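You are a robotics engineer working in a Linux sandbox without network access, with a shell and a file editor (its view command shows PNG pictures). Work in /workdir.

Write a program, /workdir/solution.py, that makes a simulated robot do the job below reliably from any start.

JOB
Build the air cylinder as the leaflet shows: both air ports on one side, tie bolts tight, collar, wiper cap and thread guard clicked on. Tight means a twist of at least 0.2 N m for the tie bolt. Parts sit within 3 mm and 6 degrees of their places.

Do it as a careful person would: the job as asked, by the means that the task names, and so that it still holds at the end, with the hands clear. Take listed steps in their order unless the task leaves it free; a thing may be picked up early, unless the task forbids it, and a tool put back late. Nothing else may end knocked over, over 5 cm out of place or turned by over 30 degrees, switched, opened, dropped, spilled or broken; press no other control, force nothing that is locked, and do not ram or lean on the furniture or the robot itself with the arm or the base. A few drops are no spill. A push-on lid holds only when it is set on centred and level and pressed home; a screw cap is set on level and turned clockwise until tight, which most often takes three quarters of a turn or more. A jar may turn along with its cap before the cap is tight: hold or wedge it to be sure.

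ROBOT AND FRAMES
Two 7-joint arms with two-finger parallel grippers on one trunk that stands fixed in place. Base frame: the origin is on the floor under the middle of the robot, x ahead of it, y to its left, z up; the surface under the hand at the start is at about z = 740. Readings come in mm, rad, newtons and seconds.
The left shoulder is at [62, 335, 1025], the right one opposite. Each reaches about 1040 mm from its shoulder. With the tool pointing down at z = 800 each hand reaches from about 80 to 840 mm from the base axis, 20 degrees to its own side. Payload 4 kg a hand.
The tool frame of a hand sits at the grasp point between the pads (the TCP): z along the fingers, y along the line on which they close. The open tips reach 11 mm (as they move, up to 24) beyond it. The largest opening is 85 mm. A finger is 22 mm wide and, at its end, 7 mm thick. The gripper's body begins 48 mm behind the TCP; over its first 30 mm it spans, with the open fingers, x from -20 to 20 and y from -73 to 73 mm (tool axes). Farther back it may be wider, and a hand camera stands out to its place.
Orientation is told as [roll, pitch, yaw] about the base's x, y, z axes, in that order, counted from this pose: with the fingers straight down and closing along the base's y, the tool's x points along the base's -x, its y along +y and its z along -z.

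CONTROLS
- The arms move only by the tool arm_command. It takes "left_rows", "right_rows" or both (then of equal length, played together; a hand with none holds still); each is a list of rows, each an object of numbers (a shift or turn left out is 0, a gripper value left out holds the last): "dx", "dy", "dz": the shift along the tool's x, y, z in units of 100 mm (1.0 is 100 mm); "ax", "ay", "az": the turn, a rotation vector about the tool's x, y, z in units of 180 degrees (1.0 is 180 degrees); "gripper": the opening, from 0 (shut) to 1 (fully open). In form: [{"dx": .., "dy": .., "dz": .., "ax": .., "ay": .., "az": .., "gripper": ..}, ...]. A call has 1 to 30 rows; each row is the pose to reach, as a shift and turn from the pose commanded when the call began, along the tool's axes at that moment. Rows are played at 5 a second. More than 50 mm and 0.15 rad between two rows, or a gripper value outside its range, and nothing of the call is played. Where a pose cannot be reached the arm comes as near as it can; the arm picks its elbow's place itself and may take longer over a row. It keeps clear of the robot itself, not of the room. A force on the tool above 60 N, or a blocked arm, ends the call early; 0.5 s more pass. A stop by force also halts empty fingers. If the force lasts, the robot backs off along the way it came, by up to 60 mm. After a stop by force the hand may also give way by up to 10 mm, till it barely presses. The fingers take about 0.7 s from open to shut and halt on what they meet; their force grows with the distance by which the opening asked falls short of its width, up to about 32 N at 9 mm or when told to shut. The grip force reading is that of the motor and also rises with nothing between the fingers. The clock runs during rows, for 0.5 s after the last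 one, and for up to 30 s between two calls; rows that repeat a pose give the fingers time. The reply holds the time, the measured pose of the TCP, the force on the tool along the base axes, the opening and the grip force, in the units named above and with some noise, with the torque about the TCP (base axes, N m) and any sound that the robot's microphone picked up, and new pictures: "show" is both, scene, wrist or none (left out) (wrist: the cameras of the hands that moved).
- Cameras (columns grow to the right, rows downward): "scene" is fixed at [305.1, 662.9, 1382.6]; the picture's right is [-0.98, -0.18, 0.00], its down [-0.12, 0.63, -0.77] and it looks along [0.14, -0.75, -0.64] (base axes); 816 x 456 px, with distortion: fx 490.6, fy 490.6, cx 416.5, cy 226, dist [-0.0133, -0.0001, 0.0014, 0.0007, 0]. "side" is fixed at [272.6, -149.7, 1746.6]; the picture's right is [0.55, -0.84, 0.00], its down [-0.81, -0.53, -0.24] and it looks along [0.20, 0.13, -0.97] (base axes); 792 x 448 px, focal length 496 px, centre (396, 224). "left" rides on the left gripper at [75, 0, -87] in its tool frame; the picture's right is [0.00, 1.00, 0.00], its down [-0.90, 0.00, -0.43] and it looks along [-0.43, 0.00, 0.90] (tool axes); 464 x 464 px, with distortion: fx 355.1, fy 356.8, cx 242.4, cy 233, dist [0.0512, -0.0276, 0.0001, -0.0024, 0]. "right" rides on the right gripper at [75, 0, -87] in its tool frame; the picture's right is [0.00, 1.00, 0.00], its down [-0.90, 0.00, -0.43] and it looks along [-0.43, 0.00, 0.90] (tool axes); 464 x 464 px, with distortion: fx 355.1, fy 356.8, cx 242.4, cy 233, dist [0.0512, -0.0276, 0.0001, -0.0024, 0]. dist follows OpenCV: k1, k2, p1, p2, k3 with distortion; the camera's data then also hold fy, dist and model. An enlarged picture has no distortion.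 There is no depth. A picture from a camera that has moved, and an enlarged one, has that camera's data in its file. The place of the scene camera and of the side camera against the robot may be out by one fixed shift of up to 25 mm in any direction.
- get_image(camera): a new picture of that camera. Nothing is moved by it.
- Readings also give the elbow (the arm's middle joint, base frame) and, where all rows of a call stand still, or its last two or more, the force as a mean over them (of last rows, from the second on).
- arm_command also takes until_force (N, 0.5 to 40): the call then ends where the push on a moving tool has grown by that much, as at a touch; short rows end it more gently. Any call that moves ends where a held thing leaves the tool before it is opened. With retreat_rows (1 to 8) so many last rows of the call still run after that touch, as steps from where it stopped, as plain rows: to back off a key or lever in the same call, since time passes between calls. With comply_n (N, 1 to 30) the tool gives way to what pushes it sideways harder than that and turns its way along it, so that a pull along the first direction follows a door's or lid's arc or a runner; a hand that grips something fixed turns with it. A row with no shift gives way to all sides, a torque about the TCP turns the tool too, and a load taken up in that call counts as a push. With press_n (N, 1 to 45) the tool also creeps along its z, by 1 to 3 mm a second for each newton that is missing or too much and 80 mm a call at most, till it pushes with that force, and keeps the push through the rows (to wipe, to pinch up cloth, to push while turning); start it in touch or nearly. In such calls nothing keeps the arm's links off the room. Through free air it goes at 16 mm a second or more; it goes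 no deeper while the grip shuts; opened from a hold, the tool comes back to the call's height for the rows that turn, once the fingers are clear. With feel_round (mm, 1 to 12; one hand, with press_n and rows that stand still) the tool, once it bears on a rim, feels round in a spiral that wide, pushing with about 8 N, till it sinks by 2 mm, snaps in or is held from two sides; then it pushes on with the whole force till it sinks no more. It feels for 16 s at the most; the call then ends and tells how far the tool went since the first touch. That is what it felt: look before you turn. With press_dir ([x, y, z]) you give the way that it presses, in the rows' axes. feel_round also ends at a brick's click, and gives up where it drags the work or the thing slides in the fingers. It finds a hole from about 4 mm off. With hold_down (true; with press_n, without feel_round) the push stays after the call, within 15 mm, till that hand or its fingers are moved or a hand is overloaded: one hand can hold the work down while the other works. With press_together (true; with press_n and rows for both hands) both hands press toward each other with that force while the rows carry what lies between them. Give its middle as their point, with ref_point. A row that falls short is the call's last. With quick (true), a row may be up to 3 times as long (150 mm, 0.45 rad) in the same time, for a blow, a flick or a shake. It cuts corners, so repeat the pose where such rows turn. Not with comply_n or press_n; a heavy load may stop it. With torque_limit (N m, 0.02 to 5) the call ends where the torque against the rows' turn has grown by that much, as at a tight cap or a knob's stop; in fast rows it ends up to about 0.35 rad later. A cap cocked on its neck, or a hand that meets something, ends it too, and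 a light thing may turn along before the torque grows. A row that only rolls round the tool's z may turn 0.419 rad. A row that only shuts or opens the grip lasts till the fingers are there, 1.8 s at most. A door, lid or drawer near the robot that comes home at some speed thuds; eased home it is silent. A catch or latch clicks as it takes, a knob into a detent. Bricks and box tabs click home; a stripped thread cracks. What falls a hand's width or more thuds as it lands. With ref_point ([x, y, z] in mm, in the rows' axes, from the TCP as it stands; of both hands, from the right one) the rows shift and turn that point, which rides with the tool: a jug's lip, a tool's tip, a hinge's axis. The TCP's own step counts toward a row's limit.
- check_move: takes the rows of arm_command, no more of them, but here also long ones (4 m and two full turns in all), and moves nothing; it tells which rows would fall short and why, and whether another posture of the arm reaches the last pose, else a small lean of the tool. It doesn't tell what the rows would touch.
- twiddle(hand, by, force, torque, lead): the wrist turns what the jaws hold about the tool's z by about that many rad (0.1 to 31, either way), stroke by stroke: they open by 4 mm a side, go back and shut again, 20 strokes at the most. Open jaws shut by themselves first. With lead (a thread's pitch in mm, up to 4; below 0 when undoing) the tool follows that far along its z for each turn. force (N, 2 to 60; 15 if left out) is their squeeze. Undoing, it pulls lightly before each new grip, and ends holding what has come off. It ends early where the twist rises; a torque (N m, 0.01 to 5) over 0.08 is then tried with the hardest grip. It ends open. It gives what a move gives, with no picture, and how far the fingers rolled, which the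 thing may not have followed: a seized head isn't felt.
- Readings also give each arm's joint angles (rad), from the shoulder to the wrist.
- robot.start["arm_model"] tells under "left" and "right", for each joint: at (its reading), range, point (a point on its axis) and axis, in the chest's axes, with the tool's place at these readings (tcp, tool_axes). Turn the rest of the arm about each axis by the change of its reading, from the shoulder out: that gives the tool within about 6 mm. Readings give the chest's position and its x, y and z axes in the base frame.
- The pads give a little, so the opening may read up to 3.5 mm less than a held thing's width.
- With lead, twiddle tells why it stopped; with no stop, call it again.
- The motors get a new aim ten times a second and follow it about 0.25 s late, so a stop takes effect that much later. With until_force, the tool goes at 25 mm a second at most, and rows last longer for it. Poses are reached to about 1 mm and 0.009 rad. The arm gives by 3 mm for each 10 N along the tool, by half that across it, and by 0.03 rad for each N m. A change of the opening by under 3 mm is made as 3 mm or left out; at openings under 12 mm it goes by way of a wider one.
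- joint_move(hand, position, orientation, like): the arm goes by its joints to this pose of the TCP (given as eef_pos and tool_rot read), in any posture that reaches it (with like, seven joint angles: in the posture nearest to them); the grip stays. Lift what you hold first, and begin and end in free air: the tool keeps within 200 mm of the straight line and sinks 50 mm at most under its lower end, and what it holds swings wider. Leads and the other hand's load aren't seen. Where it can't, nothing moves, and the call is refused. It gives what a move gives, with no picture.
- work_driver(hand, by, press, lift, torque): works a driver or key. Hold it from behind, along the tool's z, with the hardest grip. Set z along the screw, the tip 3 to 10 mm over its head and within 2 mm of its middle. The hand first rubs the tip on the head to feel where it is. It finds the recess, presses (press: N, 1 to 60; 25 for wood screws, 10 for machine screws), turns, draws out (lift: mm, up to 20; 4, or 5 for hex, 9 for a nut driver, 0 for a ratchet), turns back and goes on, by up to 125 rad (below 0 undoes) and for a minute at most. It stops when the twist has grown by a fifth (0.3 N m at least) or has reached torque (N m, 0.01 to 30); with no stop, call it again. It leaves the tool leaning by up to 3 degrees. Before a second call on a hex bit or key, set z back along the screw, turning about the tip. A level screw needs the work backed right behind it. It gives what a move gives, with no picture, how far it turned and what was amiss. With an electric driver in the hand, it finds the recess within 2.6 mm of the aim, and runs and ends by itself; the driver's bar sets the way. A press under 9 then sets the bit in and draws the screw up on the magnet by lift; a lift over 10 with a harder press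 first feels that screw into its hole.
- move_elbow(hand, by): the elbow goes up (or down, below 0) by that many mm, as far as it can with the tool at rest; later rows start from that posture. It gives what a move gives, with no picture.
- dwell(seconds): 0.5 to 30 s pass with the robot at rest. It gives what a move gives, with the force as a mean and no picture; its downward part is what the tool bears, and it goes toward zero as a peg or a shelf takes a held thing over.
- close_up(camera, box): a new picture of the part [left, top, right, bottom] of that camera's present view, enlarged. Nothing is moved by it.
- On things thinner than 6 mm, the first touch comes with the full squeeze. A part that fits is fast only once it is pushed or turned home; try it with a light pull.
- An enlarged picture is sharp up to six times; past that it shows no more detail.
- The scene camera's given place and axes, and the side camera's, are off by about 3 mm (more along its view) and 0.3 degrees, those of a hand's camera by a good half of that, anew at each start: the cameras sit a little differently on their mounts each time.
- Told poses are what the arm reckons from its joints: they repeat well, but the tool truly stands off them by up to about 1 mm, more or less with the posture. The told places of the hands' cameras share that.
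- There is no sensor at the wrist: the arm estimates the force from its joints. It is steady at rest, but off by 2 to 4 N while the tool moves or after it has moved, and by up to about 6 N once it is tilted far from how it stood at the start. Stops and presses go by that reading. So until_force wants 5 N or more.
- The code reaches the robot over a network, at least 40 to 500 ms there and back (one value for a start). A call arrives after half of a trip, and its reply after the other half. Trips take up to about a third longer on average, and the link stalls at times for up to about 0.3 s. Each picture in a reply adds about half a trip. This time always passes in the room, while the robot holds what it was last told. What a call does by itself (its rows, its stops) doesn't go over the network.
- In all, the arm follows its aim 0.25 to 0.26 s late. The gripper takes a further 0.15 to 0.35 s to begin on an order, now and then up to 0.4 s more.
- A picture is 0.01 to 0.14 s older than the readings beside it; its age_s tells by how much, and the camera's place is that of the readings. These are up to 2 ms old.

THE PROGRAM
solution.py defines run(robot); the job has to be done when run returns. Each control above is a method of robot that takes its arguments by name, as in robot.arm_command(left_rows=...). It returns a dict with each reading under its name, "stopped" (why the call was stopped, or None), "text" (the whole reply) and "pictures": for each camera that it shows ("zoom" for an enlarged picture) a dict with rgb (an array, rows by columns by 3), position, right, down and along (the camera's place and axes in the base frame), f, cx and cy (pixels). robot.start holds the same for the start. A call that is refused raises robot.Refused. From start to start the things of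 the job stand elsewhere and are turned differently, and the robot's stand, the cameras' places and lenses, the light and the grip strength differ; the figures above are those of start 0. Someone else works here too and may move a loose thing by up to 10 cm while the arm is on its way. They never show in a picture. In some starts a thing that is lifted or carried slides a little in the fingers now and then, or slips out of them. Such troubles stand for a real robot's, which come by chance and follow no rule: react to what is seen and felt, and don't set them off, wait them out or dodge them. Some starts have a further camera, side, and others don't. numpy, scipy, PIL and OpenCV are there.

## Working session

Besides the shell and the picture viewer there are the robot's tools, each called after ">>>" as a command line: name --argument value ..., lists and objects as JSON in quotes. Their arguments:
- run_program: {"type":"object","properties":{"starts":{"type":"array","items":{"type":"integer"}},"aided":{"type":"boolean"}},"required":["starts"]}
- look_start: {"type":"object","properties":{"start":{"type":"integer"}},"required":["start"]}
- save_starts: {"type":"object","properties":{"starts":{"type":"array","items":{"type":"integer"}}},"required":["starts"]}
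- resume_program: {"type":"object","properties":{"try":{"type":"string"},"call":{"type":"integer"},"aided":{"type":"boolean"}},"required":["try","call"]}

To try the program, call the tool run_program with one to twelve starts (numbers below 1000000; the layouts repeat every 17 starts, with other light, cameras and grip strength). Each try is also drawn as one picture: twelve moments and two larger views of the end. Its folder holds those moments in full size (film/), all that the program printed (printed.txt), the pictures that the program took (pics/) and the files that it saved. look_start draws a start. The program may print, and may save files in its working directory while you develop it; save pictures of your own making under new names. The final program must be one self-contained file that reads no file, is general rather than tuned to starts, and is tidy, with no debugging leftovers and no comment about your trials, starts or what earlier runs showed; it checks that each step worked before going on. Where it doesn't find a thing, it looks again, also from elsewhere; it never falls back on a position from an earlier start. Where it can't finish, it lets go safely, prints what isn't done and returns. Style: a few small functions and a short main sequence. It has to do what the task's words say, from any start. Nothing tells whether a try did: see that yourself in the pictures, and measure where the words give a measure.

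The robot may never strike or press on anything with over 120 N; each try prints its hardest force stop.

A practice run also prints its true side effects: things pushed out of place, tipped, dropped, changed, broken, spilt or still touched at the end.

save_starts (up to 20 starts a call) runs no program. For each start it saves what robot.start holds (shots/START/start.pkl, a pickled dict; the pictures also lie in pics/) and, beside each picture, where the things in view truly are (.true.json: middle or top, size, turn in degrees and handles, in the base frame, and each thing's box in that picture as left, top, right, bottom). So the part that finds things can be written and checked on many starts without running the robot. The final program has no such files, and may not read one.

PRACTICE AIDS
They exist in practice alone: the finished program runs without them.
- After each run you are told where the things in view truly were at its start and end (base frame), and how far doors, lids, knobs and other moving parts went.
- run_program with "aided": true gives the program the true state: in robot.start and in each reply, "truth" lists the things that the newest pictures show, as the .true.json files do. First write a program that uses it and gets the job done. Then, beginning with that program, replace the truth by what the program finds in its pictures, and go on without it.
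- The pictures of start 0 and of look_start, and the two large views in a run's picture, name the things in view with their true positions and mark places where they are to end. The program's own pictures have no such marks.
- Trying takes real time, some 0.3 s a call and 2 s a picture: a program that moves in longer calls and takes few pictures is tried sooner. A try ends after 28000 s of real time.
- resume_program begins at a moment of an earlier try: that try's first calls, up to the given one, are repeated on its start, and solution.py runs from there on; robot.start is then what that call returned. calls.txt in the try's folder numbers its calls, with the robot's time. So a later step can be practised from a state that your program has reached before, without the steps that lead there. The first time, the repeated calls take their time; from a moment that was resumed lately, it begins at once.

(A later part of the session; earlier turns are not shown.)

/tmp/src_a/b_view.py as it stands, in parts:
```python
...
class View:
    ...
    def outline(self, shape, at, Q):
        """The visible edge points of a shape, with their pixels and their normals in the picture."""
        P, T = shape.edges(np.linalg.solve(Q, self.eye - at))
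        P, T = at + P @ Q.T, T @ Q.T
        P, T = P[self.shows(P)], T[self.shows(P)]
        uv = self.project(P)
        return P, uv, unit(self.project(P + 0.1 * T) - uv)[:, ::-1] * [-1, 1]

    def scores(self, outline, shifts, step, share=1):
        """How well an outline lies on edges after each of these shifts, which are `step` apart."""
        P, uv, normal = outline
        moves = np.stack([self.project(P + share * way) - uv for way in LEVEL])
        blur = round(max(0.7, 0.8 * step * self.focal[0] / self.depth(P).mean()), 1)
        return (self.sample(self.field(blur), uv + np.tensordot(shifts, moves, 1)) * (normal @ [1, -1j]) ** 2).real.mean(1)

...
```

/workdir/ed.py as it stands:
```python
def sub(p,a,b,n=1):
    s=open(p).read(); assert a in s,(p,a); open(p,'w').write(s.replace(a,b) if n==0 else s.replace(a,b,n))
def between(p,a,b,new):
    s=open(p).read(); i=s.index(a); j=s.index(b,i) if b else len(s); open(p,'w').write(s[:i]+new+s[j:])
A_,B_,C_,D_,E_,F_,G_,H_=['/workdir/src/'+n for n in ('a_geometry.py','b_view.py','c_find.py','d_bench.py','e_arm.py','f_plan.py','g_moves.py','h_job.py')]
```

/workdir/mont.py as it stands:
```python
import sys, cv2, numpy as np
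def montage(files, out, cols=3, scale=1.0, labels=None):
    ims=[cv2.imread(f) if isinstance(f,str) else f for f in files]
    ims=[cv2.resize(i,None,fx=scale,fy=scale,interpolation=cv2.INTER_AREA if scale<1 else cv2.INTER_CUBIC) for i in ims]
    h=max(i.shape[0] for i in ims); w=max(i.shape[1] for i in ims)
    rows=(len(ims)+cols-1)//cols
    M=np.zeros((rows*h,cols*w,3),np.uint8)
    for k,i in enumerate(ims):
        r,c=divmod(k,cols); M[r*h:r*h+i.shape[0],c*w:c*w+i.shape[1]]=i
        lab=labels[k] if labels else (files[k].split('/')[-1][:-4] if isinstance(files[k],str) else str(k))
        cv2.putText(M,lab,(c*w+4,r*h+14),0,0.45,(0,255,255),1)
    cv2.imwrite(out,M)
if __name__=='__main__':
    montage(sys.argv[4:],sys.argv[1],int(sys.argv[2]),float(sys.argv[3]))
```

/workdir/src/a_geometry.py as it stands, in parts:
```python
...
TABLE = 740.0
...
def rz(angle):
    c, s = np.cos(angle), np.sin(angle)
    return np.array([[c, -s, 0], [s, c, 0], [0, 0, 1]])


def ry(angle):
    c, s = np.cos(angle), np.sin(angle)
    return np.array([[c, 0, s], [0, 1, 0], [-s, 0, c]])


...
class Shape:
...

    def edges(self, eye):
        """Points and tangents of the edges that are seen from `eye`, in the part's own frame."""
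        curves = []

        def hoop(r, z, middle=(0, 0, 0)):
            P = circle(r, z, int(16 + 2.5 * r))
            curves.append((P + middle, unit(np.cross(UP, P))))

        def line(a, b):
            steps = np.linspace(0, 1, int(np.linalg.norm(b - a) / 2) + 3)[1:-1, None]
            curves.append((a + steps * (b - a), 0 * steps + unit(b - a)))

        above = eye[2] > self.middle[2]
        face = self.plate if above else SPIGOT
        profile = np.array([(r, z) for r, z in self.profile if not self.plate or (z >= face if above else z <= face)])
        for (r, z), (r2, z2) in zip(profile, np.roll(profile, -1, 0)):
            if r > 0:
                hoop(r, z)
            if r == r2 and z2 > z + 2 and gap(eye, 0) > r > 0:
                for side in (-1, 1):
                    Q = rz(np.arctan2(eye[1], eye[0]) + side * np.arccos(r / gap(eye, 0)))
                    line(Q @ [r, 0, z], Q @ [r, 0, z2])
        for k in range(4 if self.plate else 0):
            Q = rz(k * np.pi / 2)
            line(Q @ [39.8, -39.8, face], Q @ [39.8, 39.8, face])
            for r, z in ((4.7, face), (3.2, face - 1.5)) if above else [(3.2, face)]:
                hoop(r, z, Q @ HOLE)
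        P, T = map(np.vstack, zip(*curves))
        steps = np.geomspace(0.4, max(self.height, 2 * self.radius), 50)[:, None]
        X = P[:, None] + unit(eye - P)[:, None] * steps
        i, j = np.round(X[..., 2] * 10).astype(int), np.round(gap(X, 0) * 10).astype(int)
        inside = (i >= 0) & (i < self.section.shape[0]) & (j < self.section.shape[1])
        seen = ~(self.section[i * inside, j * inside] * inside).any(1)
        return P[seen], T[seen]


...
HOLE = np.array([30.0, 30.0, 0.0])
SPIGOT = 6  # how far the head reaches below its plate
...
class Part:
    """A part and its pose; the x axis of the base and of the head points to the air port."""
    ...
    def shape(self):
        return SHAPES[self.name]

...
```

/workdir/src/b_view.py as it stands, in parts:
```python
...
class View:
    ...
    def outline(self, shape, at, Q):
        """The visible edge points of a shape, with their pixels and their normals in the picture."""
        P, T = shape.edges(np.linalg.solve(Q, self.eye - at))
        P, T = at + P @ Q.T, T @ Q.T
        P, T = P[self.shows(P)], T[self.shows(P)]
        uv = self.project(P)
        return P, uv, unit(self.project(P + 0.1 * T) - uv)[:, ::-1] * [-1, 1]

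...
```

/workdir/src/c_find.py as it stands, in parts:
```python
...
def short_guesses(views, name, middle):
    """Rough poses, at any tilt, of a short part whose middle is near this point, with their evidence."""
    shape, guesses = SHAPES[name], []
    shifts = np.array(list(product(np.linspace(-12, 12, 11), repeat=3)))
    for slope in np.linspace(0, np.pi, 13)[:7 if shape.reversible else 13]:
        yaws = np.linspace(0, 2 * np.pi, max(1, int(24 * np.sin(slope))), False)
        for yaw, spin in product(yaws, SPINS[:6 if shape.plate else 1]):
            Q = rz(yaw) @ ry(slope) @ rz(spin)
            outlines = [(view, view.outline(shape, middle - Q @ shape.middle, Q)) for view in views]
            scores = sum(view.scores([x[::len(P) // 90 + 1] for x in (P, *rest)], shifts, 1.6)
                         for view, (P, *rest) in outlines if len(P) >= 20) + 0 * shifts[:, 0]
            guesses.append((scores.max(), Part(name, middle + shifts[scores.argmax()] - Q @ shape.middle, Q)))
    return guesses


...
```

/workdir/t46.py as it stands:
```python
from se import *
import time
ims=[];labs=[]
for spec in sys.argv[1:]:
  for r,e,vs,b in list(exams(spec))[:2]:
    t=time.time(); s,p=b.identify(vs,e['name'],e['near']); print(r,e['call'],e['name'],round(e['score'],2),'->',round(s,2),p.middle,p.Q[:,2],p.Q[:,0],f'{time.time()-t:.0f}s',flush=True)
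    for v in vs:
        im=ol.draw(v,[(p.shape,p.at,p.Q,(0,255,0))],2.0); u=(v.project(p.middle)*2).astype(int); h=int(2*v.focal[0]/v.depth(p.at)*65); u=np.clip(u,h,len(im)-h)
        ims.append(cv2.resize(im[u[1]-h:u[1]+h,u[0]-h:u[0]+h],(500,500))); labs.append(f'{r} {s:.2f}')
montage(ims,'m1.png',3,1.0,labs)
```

>>> run_program --starts '[200,201,203,205]'

```text
start 200: the program ran to its end; ended at 351 s after 132 calls; force stops 0; side effects: none; picture: runs/065_start200/film.png
truly, at the start (base frame, mm): cylinder base middle [529.0, 18.0, 762.0], turned -76.0 degrees; barrel seal middle [665.0, -40.0, 755.0], turned -90.0 degrees; bumper ring middle [557.0, -108.0, 744.0], turned 36.0 degrees; piston rod middle [823.0, -310.0, 828.0], turned 9.0 degrees; piston seal middle [406.0, 201.0, 744.0], turned -171.0 degrees; guide ring middle [461.0, -395.0, 745.0], turned 147.0 degrees; magnet ring middle [510.0, 197.0, 744.0], turned 31.0 degrees; piston seal middle [416.0, 47.0, 744.0], turned 139.0 degrees; piston disc middle [746.0, -235.0, 744.0], turned -107.0 degrees; cylinder barrel middle [490.0, 322.0, 788.0], turned 81.0 degrees; stepped seal middle [620.0, 305.0, 745.0], turned 109.0 degrees; cylinder head middle [568.0, -279.0, 759.0], turned 133.0 degrees; guide bush middle [595.0, 196.0, 753.0], turned -56.0 degrees; tie bolt middle [666.0, -111.0, 826.0], turned -90.0 degrees; tie bolt middle [666.0, -167.0, 826.0], turned -90.0 degrees; tie bolt middle [666.0, -223.0, 826.0], turned -90.0 degrees
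truly, at the end (base frame, mm): cylinder base middle [529.0, 18.0, 762.0], turned -76.0 degrees; barrel seal middle [665.0, -40.0, 755.0], turned -90.0 degrees; bumper ring middle [557.0, -108.0, 744.0], turned 36.0 degrees; piston rod middle [823.0, -310.0, 828.0], turned 9.0 degrees; piston seal middle [406.0, 201.0, 744.0], turned -171.0 degrees; guide ring middle [461.0, -395.0, 745.0], turned 147.0 degrees; magnet ring middle [510.0, 197.0, 744.0], turned 31.0 degrees; piston seal middle [416.0, 47.0, 744.0], turned 139.0 degrees; piston disc middle [746.0, -235.0, 744.0], turned -107.0 degrees; cylinder barrel middle [490.0, 322.0, 788.0], turned 81.0 degrees; stepped seal middle [620.0, 305.0, 745.0], turned 109.0 degrees; cylinder head middle [568.0, -279.0, 759.0], turned 133.0 degrees; guide bush middle [595.0, 196.0, 753.0], turned -56.0 degrees; tie bolt middle [666.0, -111.0, 826.0], turned -90.0 degrees; tie bolt middle [666.0, -167.0, 826.0], turned -90.0 degrees; tie bolt middle [666.0, -223.0, 826.0], turned -90.0 degrees
flip failed head AttributeError("'NoneType' object has no attribute 'arm'")
head tilt 0.0 [ 562. -284.  759.]
flip failed stepped seal AttributeError("'NoneType' object has no attribute 'arm'")
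stepped seal tilt 0.0 [621. 305. 744.]
MB 391 t 351.0 real 213 calls 132

start 201: the program ran to its end; ended at 374 s after 136 calls; force stops 0; side effects: none; picture: runs/065_start201/film.png
truly, at the start (base frame, mm): cylinder base middle [439.0, 54.0, 762.0], turned -91.0 degrees; barrel seal middle [565.0, -40.0, 755.0], turned -90.0 degrees; bumper ring middle [329.0, 21.0, 744.0], turned 67.0 degrees; piston rod middle [305.0, -250.0, 828.0], turned -81.0 degrees; piston seal middle [497.0, -89.0, 744.0], turned 93.0 degrees; guide ring middle [676.0, -219.0, 745.0], turned 137.0 degrees; magnet ring middle [468.0, 269.0, 744.0], turned -135.0 degrees; piston seal middle [540.0, 37.0, 744.0], turned 50.0 degrees; piston disc middle [416.0, -58.0, 744.0], turned 12.0 degrees; cylinder barrel middle [348.0, 254.0, 788.0], turned -74.0 degrees; stepped seal middle [571.0, 133.0, 745.0], turned -150.0 degrees; cylinder head middle [432.0, -257.0, 759.0], turned -83.0 degrees; guide bush middle [299.0, 131.0, 753.0], turned -132.0 degrees; tie bolt middle [566.0, -111.0, 826.0], turned -90.0 degrees; tie bolt middle [566.0, -167.0, 826.0], turned -90.0 degrees; tie bolt middle [566.0, -223.0, 826.0], turned -90.0 degrees
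truly, at the end (base frame, mm): cylinder base middle [439.0, 54.0, 762.0], turned -91.0 degrees; barrel seal middle [565.0, -40.0, 755.0], turned -90.0 degrees; bumper ring middle [329.0, 21.0, 744.0], turned 67.0 degrees; piston rod middle [305.0, -250.0, 828.0], turned -81.0 degrees; piston seal middle [497.0, -89.0, 744.0], turned 93.0 degrees; guide ring middle [676.0, -219.0, 745.0], turned 137.0 degrees; magnet ring middle [468.0, 269.0, 744.0], turned -135.0 degrees; piston seal middle [540.0, 37.0, 744.0], turned 50.0 degrees; piston disc middle [416.0, -58.0, 744.0], turned 12.0 degrees; cylinder barrel middle [348.0, 254.0, 788.0], turned -74.0 degrees; stepped seal middle [571.0, 133.0, 745.0], turned -150.0 degrees; cylinder head middle [432.0, -257.0, 759.0], turned -83.0 degrees; guide bush middle [299.0, 131.0, 753.0], turned -132.0 degrees; tie bolt middle [566.0, -111.0, 826.0], turned -90.0 degrees; tie bolt middle [566.0, -167.0, 826.0], turned -90.0 degrees; tie bolt middle [566.0, -223.0, 826.0], turned -90.0 degrees
flip failed head AttributeError("'NoneType' object has no attribute 'arm'")
head tilt 0.0 [ 440. -256.  758.]
flip failed stepped seal AttributeError("'NoneType' object has no attribute 'arm'")
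stepped seal tilt 0.0 [569. 133. 744.]
MB 380 t 373.5 real 225 calls 136

start 203: the program ran to its end; ended at 914 s after 256 calls; force stops 0; side effects: none; picture: runs/065_start203/film.png
truly, at the start (base frame, mm): cylinder base middle [557.0, -6.0, 762.0], turned 179.0 degrees; barrel seal middle [665.0, -90.0, 755.0], turned -90.0 degrees; bumper ring middle [710.0, 132.0, 744.0], turned -137.0 degrees; piston rod middle [810.0, -404.0, 756.0], turned 81.0 degrees; piston seal middle [539.0, 122.0, 744.0], turned -74.0 degrees; guide ring middle [545.0, -179.0, 745.0], turned 94.0 degrees; magnet ring middle [635.0, 116.0, 744.0], turned -174.0 degrees; piston seal middle [445.0, -102.0, 744.0], turned -143.0 degrees; piston disc middle [406.0, -313.0, 744.0], turned 63.0 degrees; cylinder barrel middle [699.0, 29.0, 788.0], turned -76.0 degrees; stepped seal middle [447.0, 124.0, 745.0], turned 79.0 degrees; cylinder head middle [523.0, -320.0, 759.0], turned -115.0 degrees; guide bush middle [376.0, -8.0, 753.0], turned 178.0 degrees; tie bolt middle [666.0, -161.0, 826.0], turned -90.0 degrees; tie bolt middle [666.0, -217.0, 826.0], turned -90.0 degrees; tie bolt middle [666.0, -273.0, 826.0], turned -90.0 degrees
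truly, at the end (base frame, mm): cylinder base middle [557.0, -6.0, 762.0], turned 179.0 degrees; barrel seal middle [665.0, -90.0, 755.0], turned -90.0 degrees; bumper ring middle [710.0, 132.0, 744.0], turned -137.0 degrees; piston rod middle [810.0, -404.0, 756.0], turned 81.0 degrees; piston seal middle [539.0, 122.0, 744.0], turned -74.0 degrees; guide ring middle [545.0, -179.0, 745.0], turned 94.0 degrees; magnet ring middle [635.0, 116.0, 744.0], turned -174.0 degrees; piston seal middle [445.0, -102.0, 744.0], turned -143.0 degrees; piston disc middle [406.0, -313.0, 744.0], turned 63.0 degrees; cylinder barrel middle [699.0, 29.0, 788.0], turned -76.0 degrees; stepped seal middle [447.0, 124.0, 745.0], turned 79.0 degrees; cylinder head middle [437.0, -203.0, 759.0], turned 149.0 degrees; guide bush middle [376.0, -8.0, 753.0], turned 178.0 degrees; tie bolt middle [666.0, -161.0, 826.0], turned -90.0 degrees; tie bolt middle [666.0, -217.0, 826.0], turned -90.0 degrees; tie bolt middle [666.0, -273.0, 826.0], turned -90.0 degrees
flipped head 1.54
flip failed head Trouble('the fingers do not get down round the head')
head tilt 1.55 [436. -25. 780.]
head tilt 0.0 [ 436. -202.  759.]
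check 0.79 0.0
flip failed stepped seal AttributeError("'NoneType' object has no attribute 'arm'")
stepped seal tilt 0.0 [448. 124. 744.]
MB 388 t 913.6 real 541 calls 256

start 205: the program ran to its end; ended at 373 s after 132 calls; force stops 0; side effects: none; picture: runs/065_start205/film.png
truly, at the start (base frame, mm): cylinder base middle [443.0, 56.0, 762.0], turned -93.0 degrees; barrel seal middle [565.0, -40.0, 755.0], turned -90.0 degrees; bumper ring middle [445.0, 288.0, 744.0], turned -57.0 degrees; piston rod middle [734.0, -277.0, 828.0], turned 149.0 degrees; piston seal middle [304.0, -208.0, 744.0], turned -150.0 degrees; guide ring middle [454.0, -122.0, 745.0], turned -133.0 degrees; magnet ring middle [427.0, 171.0, 744.0], turned 165.0 degrees; piston seal middle [316.0, -46.0, 744.0], turned 158.0 degrees; piston disc middle [347.0, 59.0, 744.0], turned -172.0 degrees; cylinder barrel middle [588.0, 57.0, 788.0], turned -100.0 degrees; stepped seal middle [585.0, 157.0, 745.0], turned -107.0 degrees; cylinder head middle [421.0, -221.0, 759.0], turned -81.0 degrees; guide bush middle [489.0, -336.0, 753.0], turned -67.0 degrees; tie bolt middle [566.0, -111.0, 826.0], turned -90.0 degrees; tie bolt middle [566.0, -167.0, 826.0], turned -90.0 degrees; tie bolt middle [566.0, -223.0, 826.0], turned -90.0 degrees
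truly, at the end (base frame, mm): cylinder base middle [443.0, 56.0, 762.0], turned -93.0 degrees; barrel seal middle [565.0, -40.0, 755.0], turned -90.0 degrees; bumper ring middle [445.0, 288.0, 744.0], turned -57.0 degrees; piston rod middle [734.0, -277.0, 828.0], turned 149.0 degrees; piston seal middle [304.0, -208.0, 744.0], turned -150.0 degrees; guide ring middle [454.0, -122.0, 745.0], turned -133.0 degrees; magnet ring middle [427.0, 171.0, 744.0], turned 165.0 degrees; piston seal middle [316.0, -46.0, 744.0], turned 158.0 degrees; piston disc middle [347.0, 59.0, 744.0], turned -172.0 degrees; cylinder barrel middle [588.0, 57.0, 788.0], turned -100.0 degrees; stepped seal middle [585.0, 157.0, 745.0], turned -107.0 degrees; cylinder head middle [421.0, -221.0, 759.0], turned -81.0 degrees; guide bush middle [489.0, -336.0, 753.0], turned -67.0 degrees; tie bolt middle [566.0, -111.0, 826.0], turned -90.0 degrees; tie bolt middle [566.0, -167.0, 826.0], turned -90.0 degrees; tie bolt middle [566.0, -223.0, 826.0], turned -90.0 degrees
flip failed head AttributeError("'NoneType' object has no attribute 'arm'")
head tilt 0.0 [ 428. -220.  759.]
flip failed stepped seal AttributeError("'NoneType' object has no attribute 'arm'")
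stepped seal tilt 0.0 [585. 157. 744.]
MB 382 t 372.4 real 226 calls 132
```

```bash
cd /workdir && grep -n "FLIP" -A75 runs/065_start203/log.txt | grep -v "joint\|close_up" | cut -c1-200 | sed -n 1,75p; python3 se.py 065_203
```

```text
88:FLIP head 1.5707963267948966 9.29235807961417
89->> set_aside 
90->> pick head [ 530.56 -321.77  740.  ] right cost 6.8 lean 0.75 rise 0
91-  #72 arm_c l t240.4 n3  p[556.7, 22.5, 970.9] F[-0.6, -1.5, 0.1] w85.1
93-  #74 arm_c l t249.1 n2 until_force=12 p[240.0, 329.9, 1120.0] F[1.5, -0.4, 0.4] w85.1
95-  #76 arm_c r t261.5 n5 until_force=12 p[529.1, -320.9, 822.1] F[-4.3, 0.4, 1.0] w85.1
97-    fit head [ 529.75 -323.52  740.18] moved [-0.8  -1.75  0.18] rot [  0.   -0.  155.4] score 0.66 col 0.86 vis 1.00
98-  #78 arm_c r t263.7 n2  p[527.9, -322.8, 812.4] F[-4.3, 0.2, 0.7] w85.1
99-  #79 arm_c r t267.2 n12 until_force=6 p[528.2, -322.4, 772.5] F[-4.6, 0.4, 1.3] w85.1
100-  #80 arm_c r t269.6 n4  p[528.1, -322.5, 772.4] F[-3.7, 0.3, 0.9] w80.0
101-  #81 arm_c r t271.8 n6  p[528.1, -322.9, 792.8] F[-4.5, -0.6, -5.5] w80.0
102-  #82 arm_c r t273.6 n4  p[528.2, -321.9, 822.5] F[-4.5, -0.4, -5.4] w80.0
103->> put goal [424.  -10.5 780. ] entry 780
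104-  #83 arm_c r t276.0 n6  p[528.5, -322.6, 992.4] F[-4.2, -0.2, -4.2] w80.0
106-  #85 arm_c r t292.6 n7 until_force=12 p[446.7, -33.8, 793.5] F[3.3, 2.5, -2.4] w80.0
107-  #86 arm_c r t294.0 n2  p[447.0, -33.4, 786.5] F[3.9, 2.4, -2.9] w80.0
108-  #87 arm_c r t295.8 n4 until_force=6 p[446.9, -33.3, 782.9] F[4.0, 1.9, -1.8] w80.0 STOP stopped in row 4 (right hand): the force on the tool changed by as muc
109-  #88 arm_c r t298.0 n4  p[446.9, -33.2, 782.9] F[4.3, 1.7, 0.5] w85.1
110-  #89 arm_c r t300.0 n5  p[446.8, -33.0, 808.2] F[4.4, 2.0, -1.1] w85.1
111-  #90 arm_c r t302.4 n6  p[447.1, -33.2, 975.3] F[4.3, 1.7, -1.0] w85.1
113-  #92 arm_c r t317.6 n2 until_force=12 p[437.4, -95.8, 956.7] F[1.3, -0.8, 0.1] w85.1
115-  #94 arm_c r t320.1 n2  p[437.2, -95.8, 972.2] F[1.3, -0.4, -1.0] w85.1
117-  #96 arm_c r t330.4 n2 until_force=12 p[456.0, 45.7, 957.1] F[0.5, 0.3, 0.0] w85.1
119-  #98 arm_c r t332.6 n2  p[456.3, 45.6, 971.7] F[-0.1, -0.8, -0.3] w85.1
121-  #100 arm_c r t340.5 n2 until_force=12 p[331.4, -23.7, 939.9] F[0.1, -0.8, 0.8] w85.1
123-<< identify head near [437. -24. 780.] views 3 score 0.24 (array([437.99, -23.49, 780.33]), array([ 0.72, -0.69,  0.03])) 20s
124:FLIP head 3.141592653589793 11.500797250406503
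125->> set_aside 
126->> pick head [424.24 -10.38 779.83] right cost 6.4 lean 0.62 rise 0
127-  #102 arm_c r t364.5 n2  p[330.9, -24.1, 973.5] F[0.2, -0.1, 1.5] w85.1
129-  #104 arm_c r t374.3 n5 until_force=12 p[429.0, -15.4, 849.8] F[-2.8, -1.1, 1.2] w85.1
131-    fit head [425.32 -11.46 778.86] moved [ 1.08 -1.08 -0.97] rot [40.6 40.4 52.7] score 0.20 col 0.99 vis 1.00
132-  #106 arm_c r t376.7 n2  p[430.4, -16.4, 839.2] F[-2.9, -0.9, 1.7] w85.1
133-  #107 arm_c r t380.2 n17 until_force=6 p[430.4, -16.5, 801.9] F[-2.1, 1.1, 1.9] w85.6 STOP stopped in row 12 (right hand): the force on the tool changed by as mu
134-  #108 arm_c r t381.9 n7 until_force=6 p[430.4, -16.4, 801.4] F[-2.0, 1.3, 1.4] w85.6 STOP stopped in row 3 (right hand): the force on the tool changed by as muc
135-==== step 1 _right ('head',) call 108 t 381.9 real 220
136->> survey 
137-  #109 arm_c r t384.1 n6  p[430.2, -15.8, 985.7] F[-2.5, -1.0, -1.0] w85.1
139-  #111 arm_c r t390.4 n2 until_force=12 p[239.7, -330.0, 1120.0] F[1.2, 0.4, 0.9] w85.1
141-  #113 arm_c l t395.1 n2 until_force=12 p[419.7, 179.9, 1078.8] F[1.5, -1.7, -0.1] w85.1
142-  #114 get_image left
144-  #116 arm_c l t400.2 n2 until_force=12 p[669.9, 180.2, 1079.6] F[-0.2, -0.1, 1.2] w85.1
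145-  #117 get_image left
147-  #119 arm_c l t406.0 n2 until_force=12 p[419.7, -80.1, 1079.7] F[2.2, 0.9, 2.2] w85.1
148-  #120 get_image left
150-  #122 arm_c l t412.9 n2 until_force=12 p[240.0, 329.6, 1120.4] F[0.3, -0.9, 1.3] w85.1
152-  #124 arm_c r t417.9 n2 until_force=12 p[669.7, -99.7, 1079.3] F[-2.7, -0.1, 0.8] w85.1
153-  #125 get_image right
155-  #127 arm_c r t422.9 n2 until_force=12 p[689.9, -360.1, 1079.2] F[-1.5, 0.7, 1.6] w85.1
156-  #128 get_image right
158-  #130 arm_c r t428.2 n2 until_force=12 p[419.9, -350.2, 1079.4] F[-0.9, 1.4, 0.8] w85.1
159-  #131 get_image right
160-<< survey missing ['head'] rack [668.  -88.5 740. ] base [557. -14. 740.] 0.00; tie bolt [ 667. -163.  746.] 0.00; tie bolt [ 667. -218.  746.] 0.00; tie bolt [ 666. -274.  746.] 0.00; tie bolt [ 
162-  #133 arm_c r t442.1 n2 until_force=12 p[435.1, -101.9, 941.2] F[0.5, -0.9, 2.7] w85.1
164-  #135 arm_c r t444.5 n2  p[435.0, -102.1, 972.1] F[1.0, -1.0, -1.7] w85.1
166-  #137 arm_c r t455.3 n2 until_force=12 p[453.6, 40.1, 941.2] F[0.3, 0.2, 1.3] w85.1
168-  #139 arm_c r t457.5 n2  p[453.6, 39.8, 972.2] F[0.6, 0.1, -1.4] w85.1
170-  #141 arm_c r t466.1 n3 until_force=12 p[328.7, -29.7, 922.9] F[-0.8, -0.1, 1.5] w85.1
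172-<< identify head near [435. -30. 764.] views 3 score 0.24 (array([435.54, -24.84, 780.26]), array([ 0.72, -0.69,  0.03])) 19s
173-  #143 arm_c r t487.2 n3  p[328.2, -29.8, 973.9] F[-0.8, -0.3, 0.0] w85.1
175-  #145 arm_c r t501.8 n2 until_force=12 p[419.1, -150.2, 941.6] F[-0.5, 0.7, 2.1] w85.1
177-  #147 arm_c r t504.1 n2  p[419.2, -150.1, 972.2] F[0.2, -0.5, -0.2] w85.1
179-  #149 arm_c r t515.4 n2 until_force=12 p[419.1, -5.2, 941.2] F[0.8, -0.9, 1.9] w85.1
181-  #151 arm_c r t517.7 n2  p[419.1, -5.2, 971.8] F[0.5, -0.1, 0.7] w85.1
183-  #153 arm_c r t525.4 n3 until_force=12 p[525.1, -77.4, 923.3] F[1.9, -0.4, 0.6] w85.1
185-<< identify head near [419. -78. 764.] views 3 score 0.24 (array([435.27, -24.7 , 779.96]), array([ 0.71, -0.7 ,  0.01])) 18s
186-  #155 arm_c r t545.6 n3  p[525.3, -77.5, 973.6] F[2.7, 0.1, -0.3] w85.1
188-  #157 arm_c r t551.1 n2 until_force=12 p[239.8, -329.7, 1119.7] F[2.1, 0.7, 1.4] w85.1
190-  #159 arm_c l t560.4 n2 until_force=12 p[674.6, 296.0, 941.2] F[1.9, 0.7, 0.7] w85.1
192-  #161 arm_c l t562.7 n2  p[675.0, 295.9, 972.4] F[0.2, -0.9, 1.4] w85.1
194-  #163 arm_c l t578.2 n2 until_force=12 p[659.7, 409.6, 941.4] F[2.1, -0.3, 1.6] w85.1
196-  #165 arm_c l t580.4 n2  p[659.8, 409.8, 971.7] F[1.1, 0.4, 2.3] w85.1
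197-  #166 arm_c l t582.0 n3  p[659.1, 409.6, 1011.5] F[0.5, -0.6, 1.2] w85.1
198-  #167 arm_c l t583.6 n3  p[627.9, 359.2, 1011.3] F[-0.3, 0.5, 1.1] w85.1
--
24
```

View /workdir/m1.png

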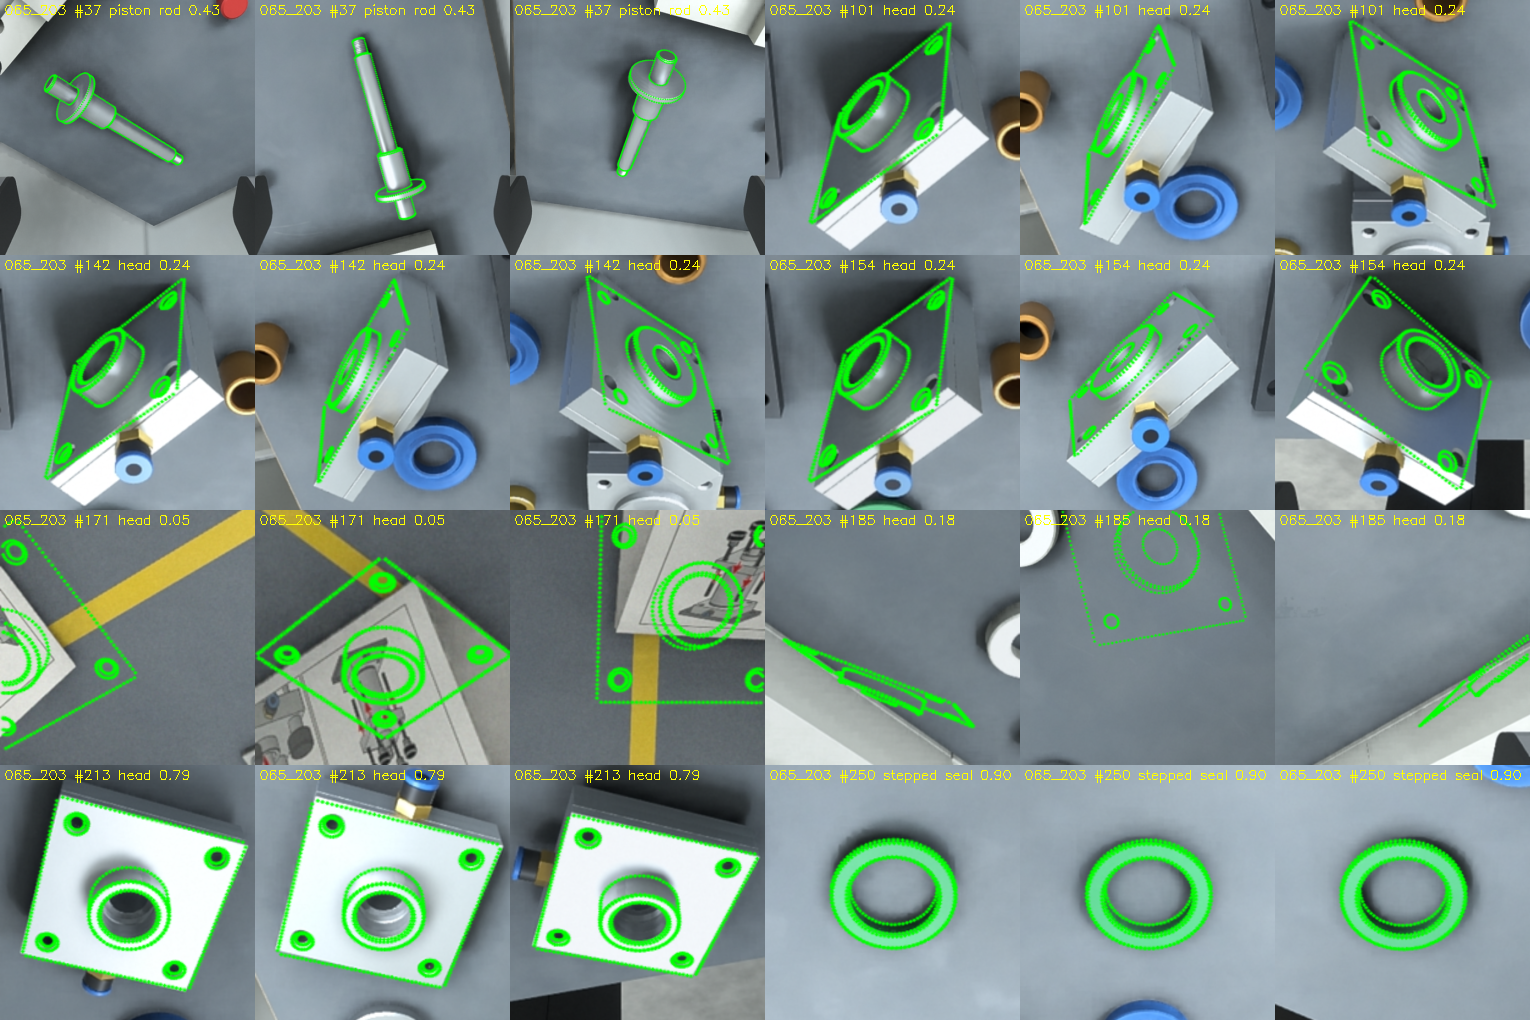

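```bash
cd /workdir && python3 - <<'E'
from ed import *
sub(A_,'''    def edges(self, eye):
        """Points and tangents of the edges that are seen from `eye`, in the part's own frame."""
''','''    def edges(self, eye, on_side=False):
        """Points and tangents of the edges seen from `eye`, in the part's own frame; of a plate's sides only if asked."""
''')
sub(A_,"        face = self.plate if above else SPIGOT\n","        face, back = (self.plate, SPIGOT) if above else (SPIGOT, self.plate)\n")
sub(A_,'''                hoop(r, z, Q @ HOLE)
''','''                hoop(r, z, Q @ HOLE)
            if on_side and eye @ Q[:, 0] > 40:
                corners = np.c_[[39.8] * 4, [-39.8, -39.8, 39.8, 39.8], [face, back, back, face]] @ Q.T
                for a, b in zip(corners, corners[1:]):
                    line(a, b)
''')
sub(B_,"P, T = shape.edges(np.linalg.solve(Q, self.eye - at))","P, T = shape.edges(np.linalg.solve(Q, self.eye - at), abs(Q[2, 2]) < 0.8)")
E
python3 t46.py 065_203:100:145; grep -l "identify head" runs/0[3-6]*/log.txt | while read f; do grep -H "identify head" $f | grep -v "0., 0., 1." | cut -c1-170 | head -2; done
```

```text
065_203 101 head 0.24 -> 0.2 [438.59 -22.85 779.22] [ 0.73 -0.68  0.02] [0.1  0.14 0.98] 23s
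065_203 142 head 0.24 -> 0.23 [435.53 -24.84 780.29] [ 0.71 -0.7   0.02] [0.06 0.09 0.99] 23s
runs/040_start85/log.txt:<< identify head near [515. -10. 759.] views 3 score 0.69 (array([516.21,  -9.84, 760.74]), array([-0.14, -0.  ,  0.99])) 21s
runs/041_start85/log.txt:<< identify head near [409.  29. 759.] views 3 score 0.47 (array([410.47,  37.98, 763.64]), array([-0.01, -0.28,  0.96])) 14s
runs/041_start88/log.txt:<< identify head near [566. -88. 752.] views 3 score 0.49 (array([558.62, -68.09, 767.58]), array([-0.02, -0.4 ,  0.92])) 13s
runs/041_start89/log.txt:<< identify head near [387.  64. 744.] views 3 score 0.66 (array([372.39,  99.21, 759.18]), array([-0.05, -0.  ,  1.  ])) 14s
runs/065_start200/log.txt:<< identify head near [ 563. -283.  759.] views 3 score 0.66 (array([ 562.4 , -283.69,  758.55]), array([-0.,  0.,  1.])) 28s
runs/065_start203/log.txt:<< identify head near [437. -24. 780.] views 3 score 0.24 (array([437.99, -23.49, 780.33]), array([ 0.72, -0.69,  0.03])) 20s
runs/065_start203/log.txt:<< identify head near [435. -30. 764.] views 3 score 0.24 (array([435.54, -24.84, 780.26]), array([ 0.72, -0.69,  0.03])) 19s
```

View /workdir/m1.png

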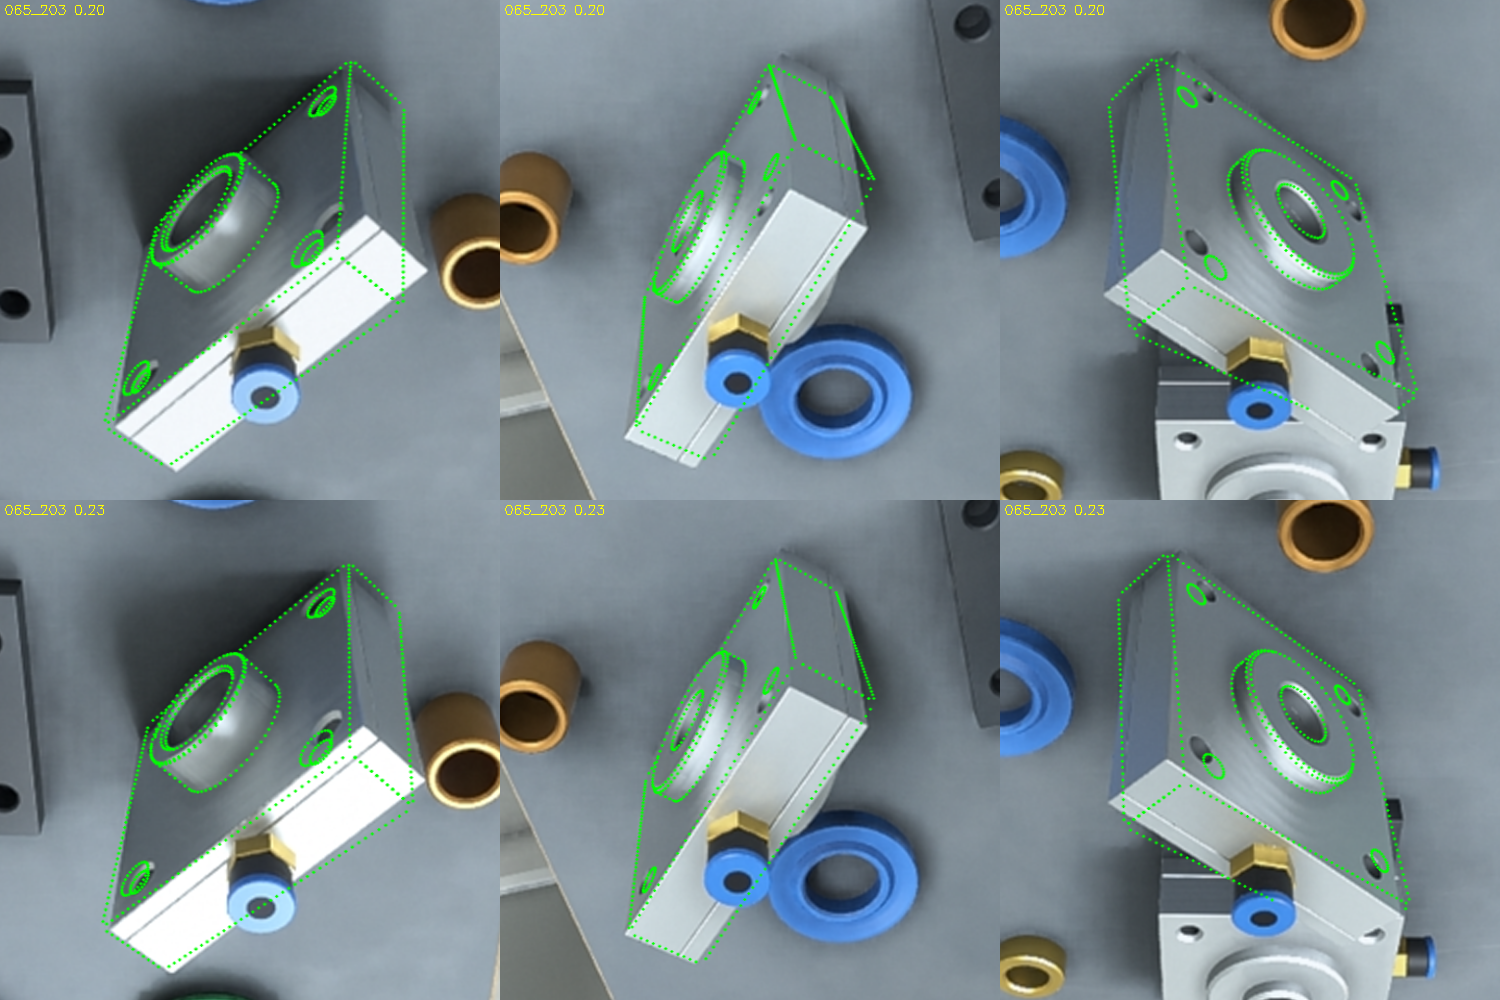

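```bash
cd /workdir && python3 - <<'E'
from ed import *
sub(C_,'''            outlines = [(view, view.outline(shape, middle - Q @ shape.middle, Q)) for view in views]
''','''            at = np.maximum(middle - Q @ shape.middle, [-np.inf, -np.inf, TABLE - (np.vstack(shape.hulls) @ Q[2]).min()])
            outlines = [(view, view.outline(shape, at, Q)) for view in views]
''')
sub(C_,"Part(name, middle + shifts[scores.argmax()] - Q @ shape.middle, Q)))","Part(name, at + shifts[scores.argmax()], Q)))")
E
python3 t46.py 065_203:100:145
```

```text
065_203 101 head 0.24 -> 0.2 [438.51 -22.9  779.38] [ 0.73 -0.68  0.03] [0.1  0.14 0.99] 23s
065_203 142 head 0.24 -> 0.21 [435.39 -24.87 780.56] [ 0.72 -0.69  0.03] [0.09 0.14 0.99] 23s
```

View /workdir/m1.png

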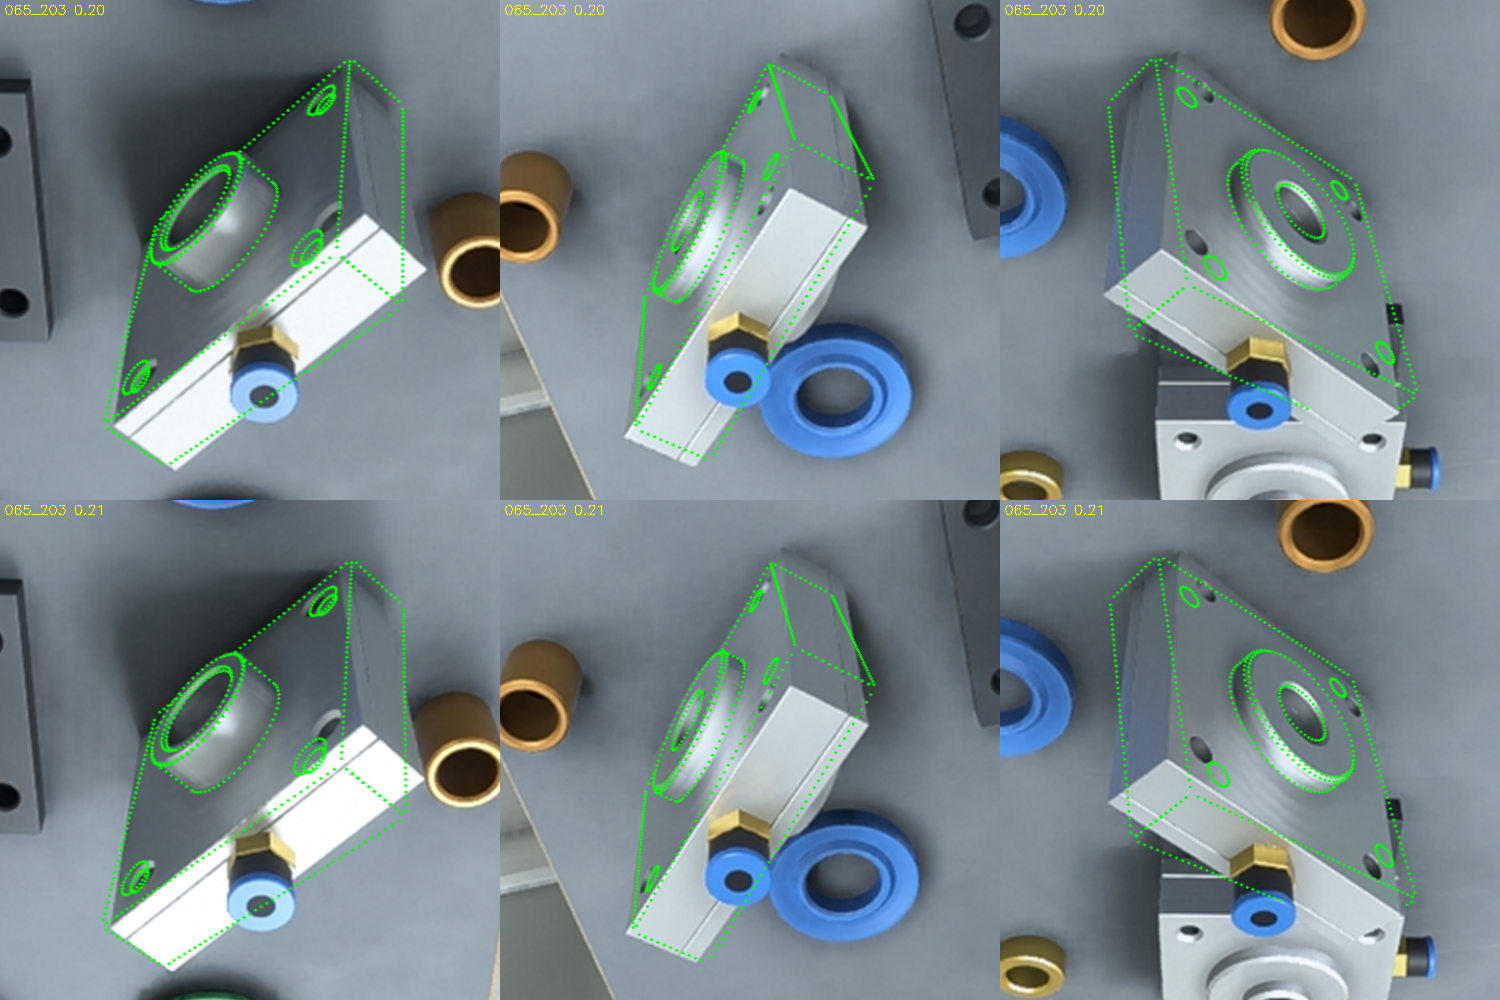

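```bash
cd /workdir && python3 - <<'E'
from ed import *
sub(C_,"Q = rz(yaw) @ ry(slope) @ rz(spin)","Q = rz(yaw) @ ry(-slope) @ rz(spin)")
E
python3 t46.py 065_203:100:145
```

```text
065_203 101 head 0.24 -> 0.42 [437.92 -23.44 779.9 ] [ 0.71 -0.7   0.  ] [-0. -0.  1.] 24s
065_203 142 head 0.24 -> 0.42 [435.5  -24.88 779.89] [ 0.71 -0.7   0.  ] [-0.  0.  1.] 23s
```

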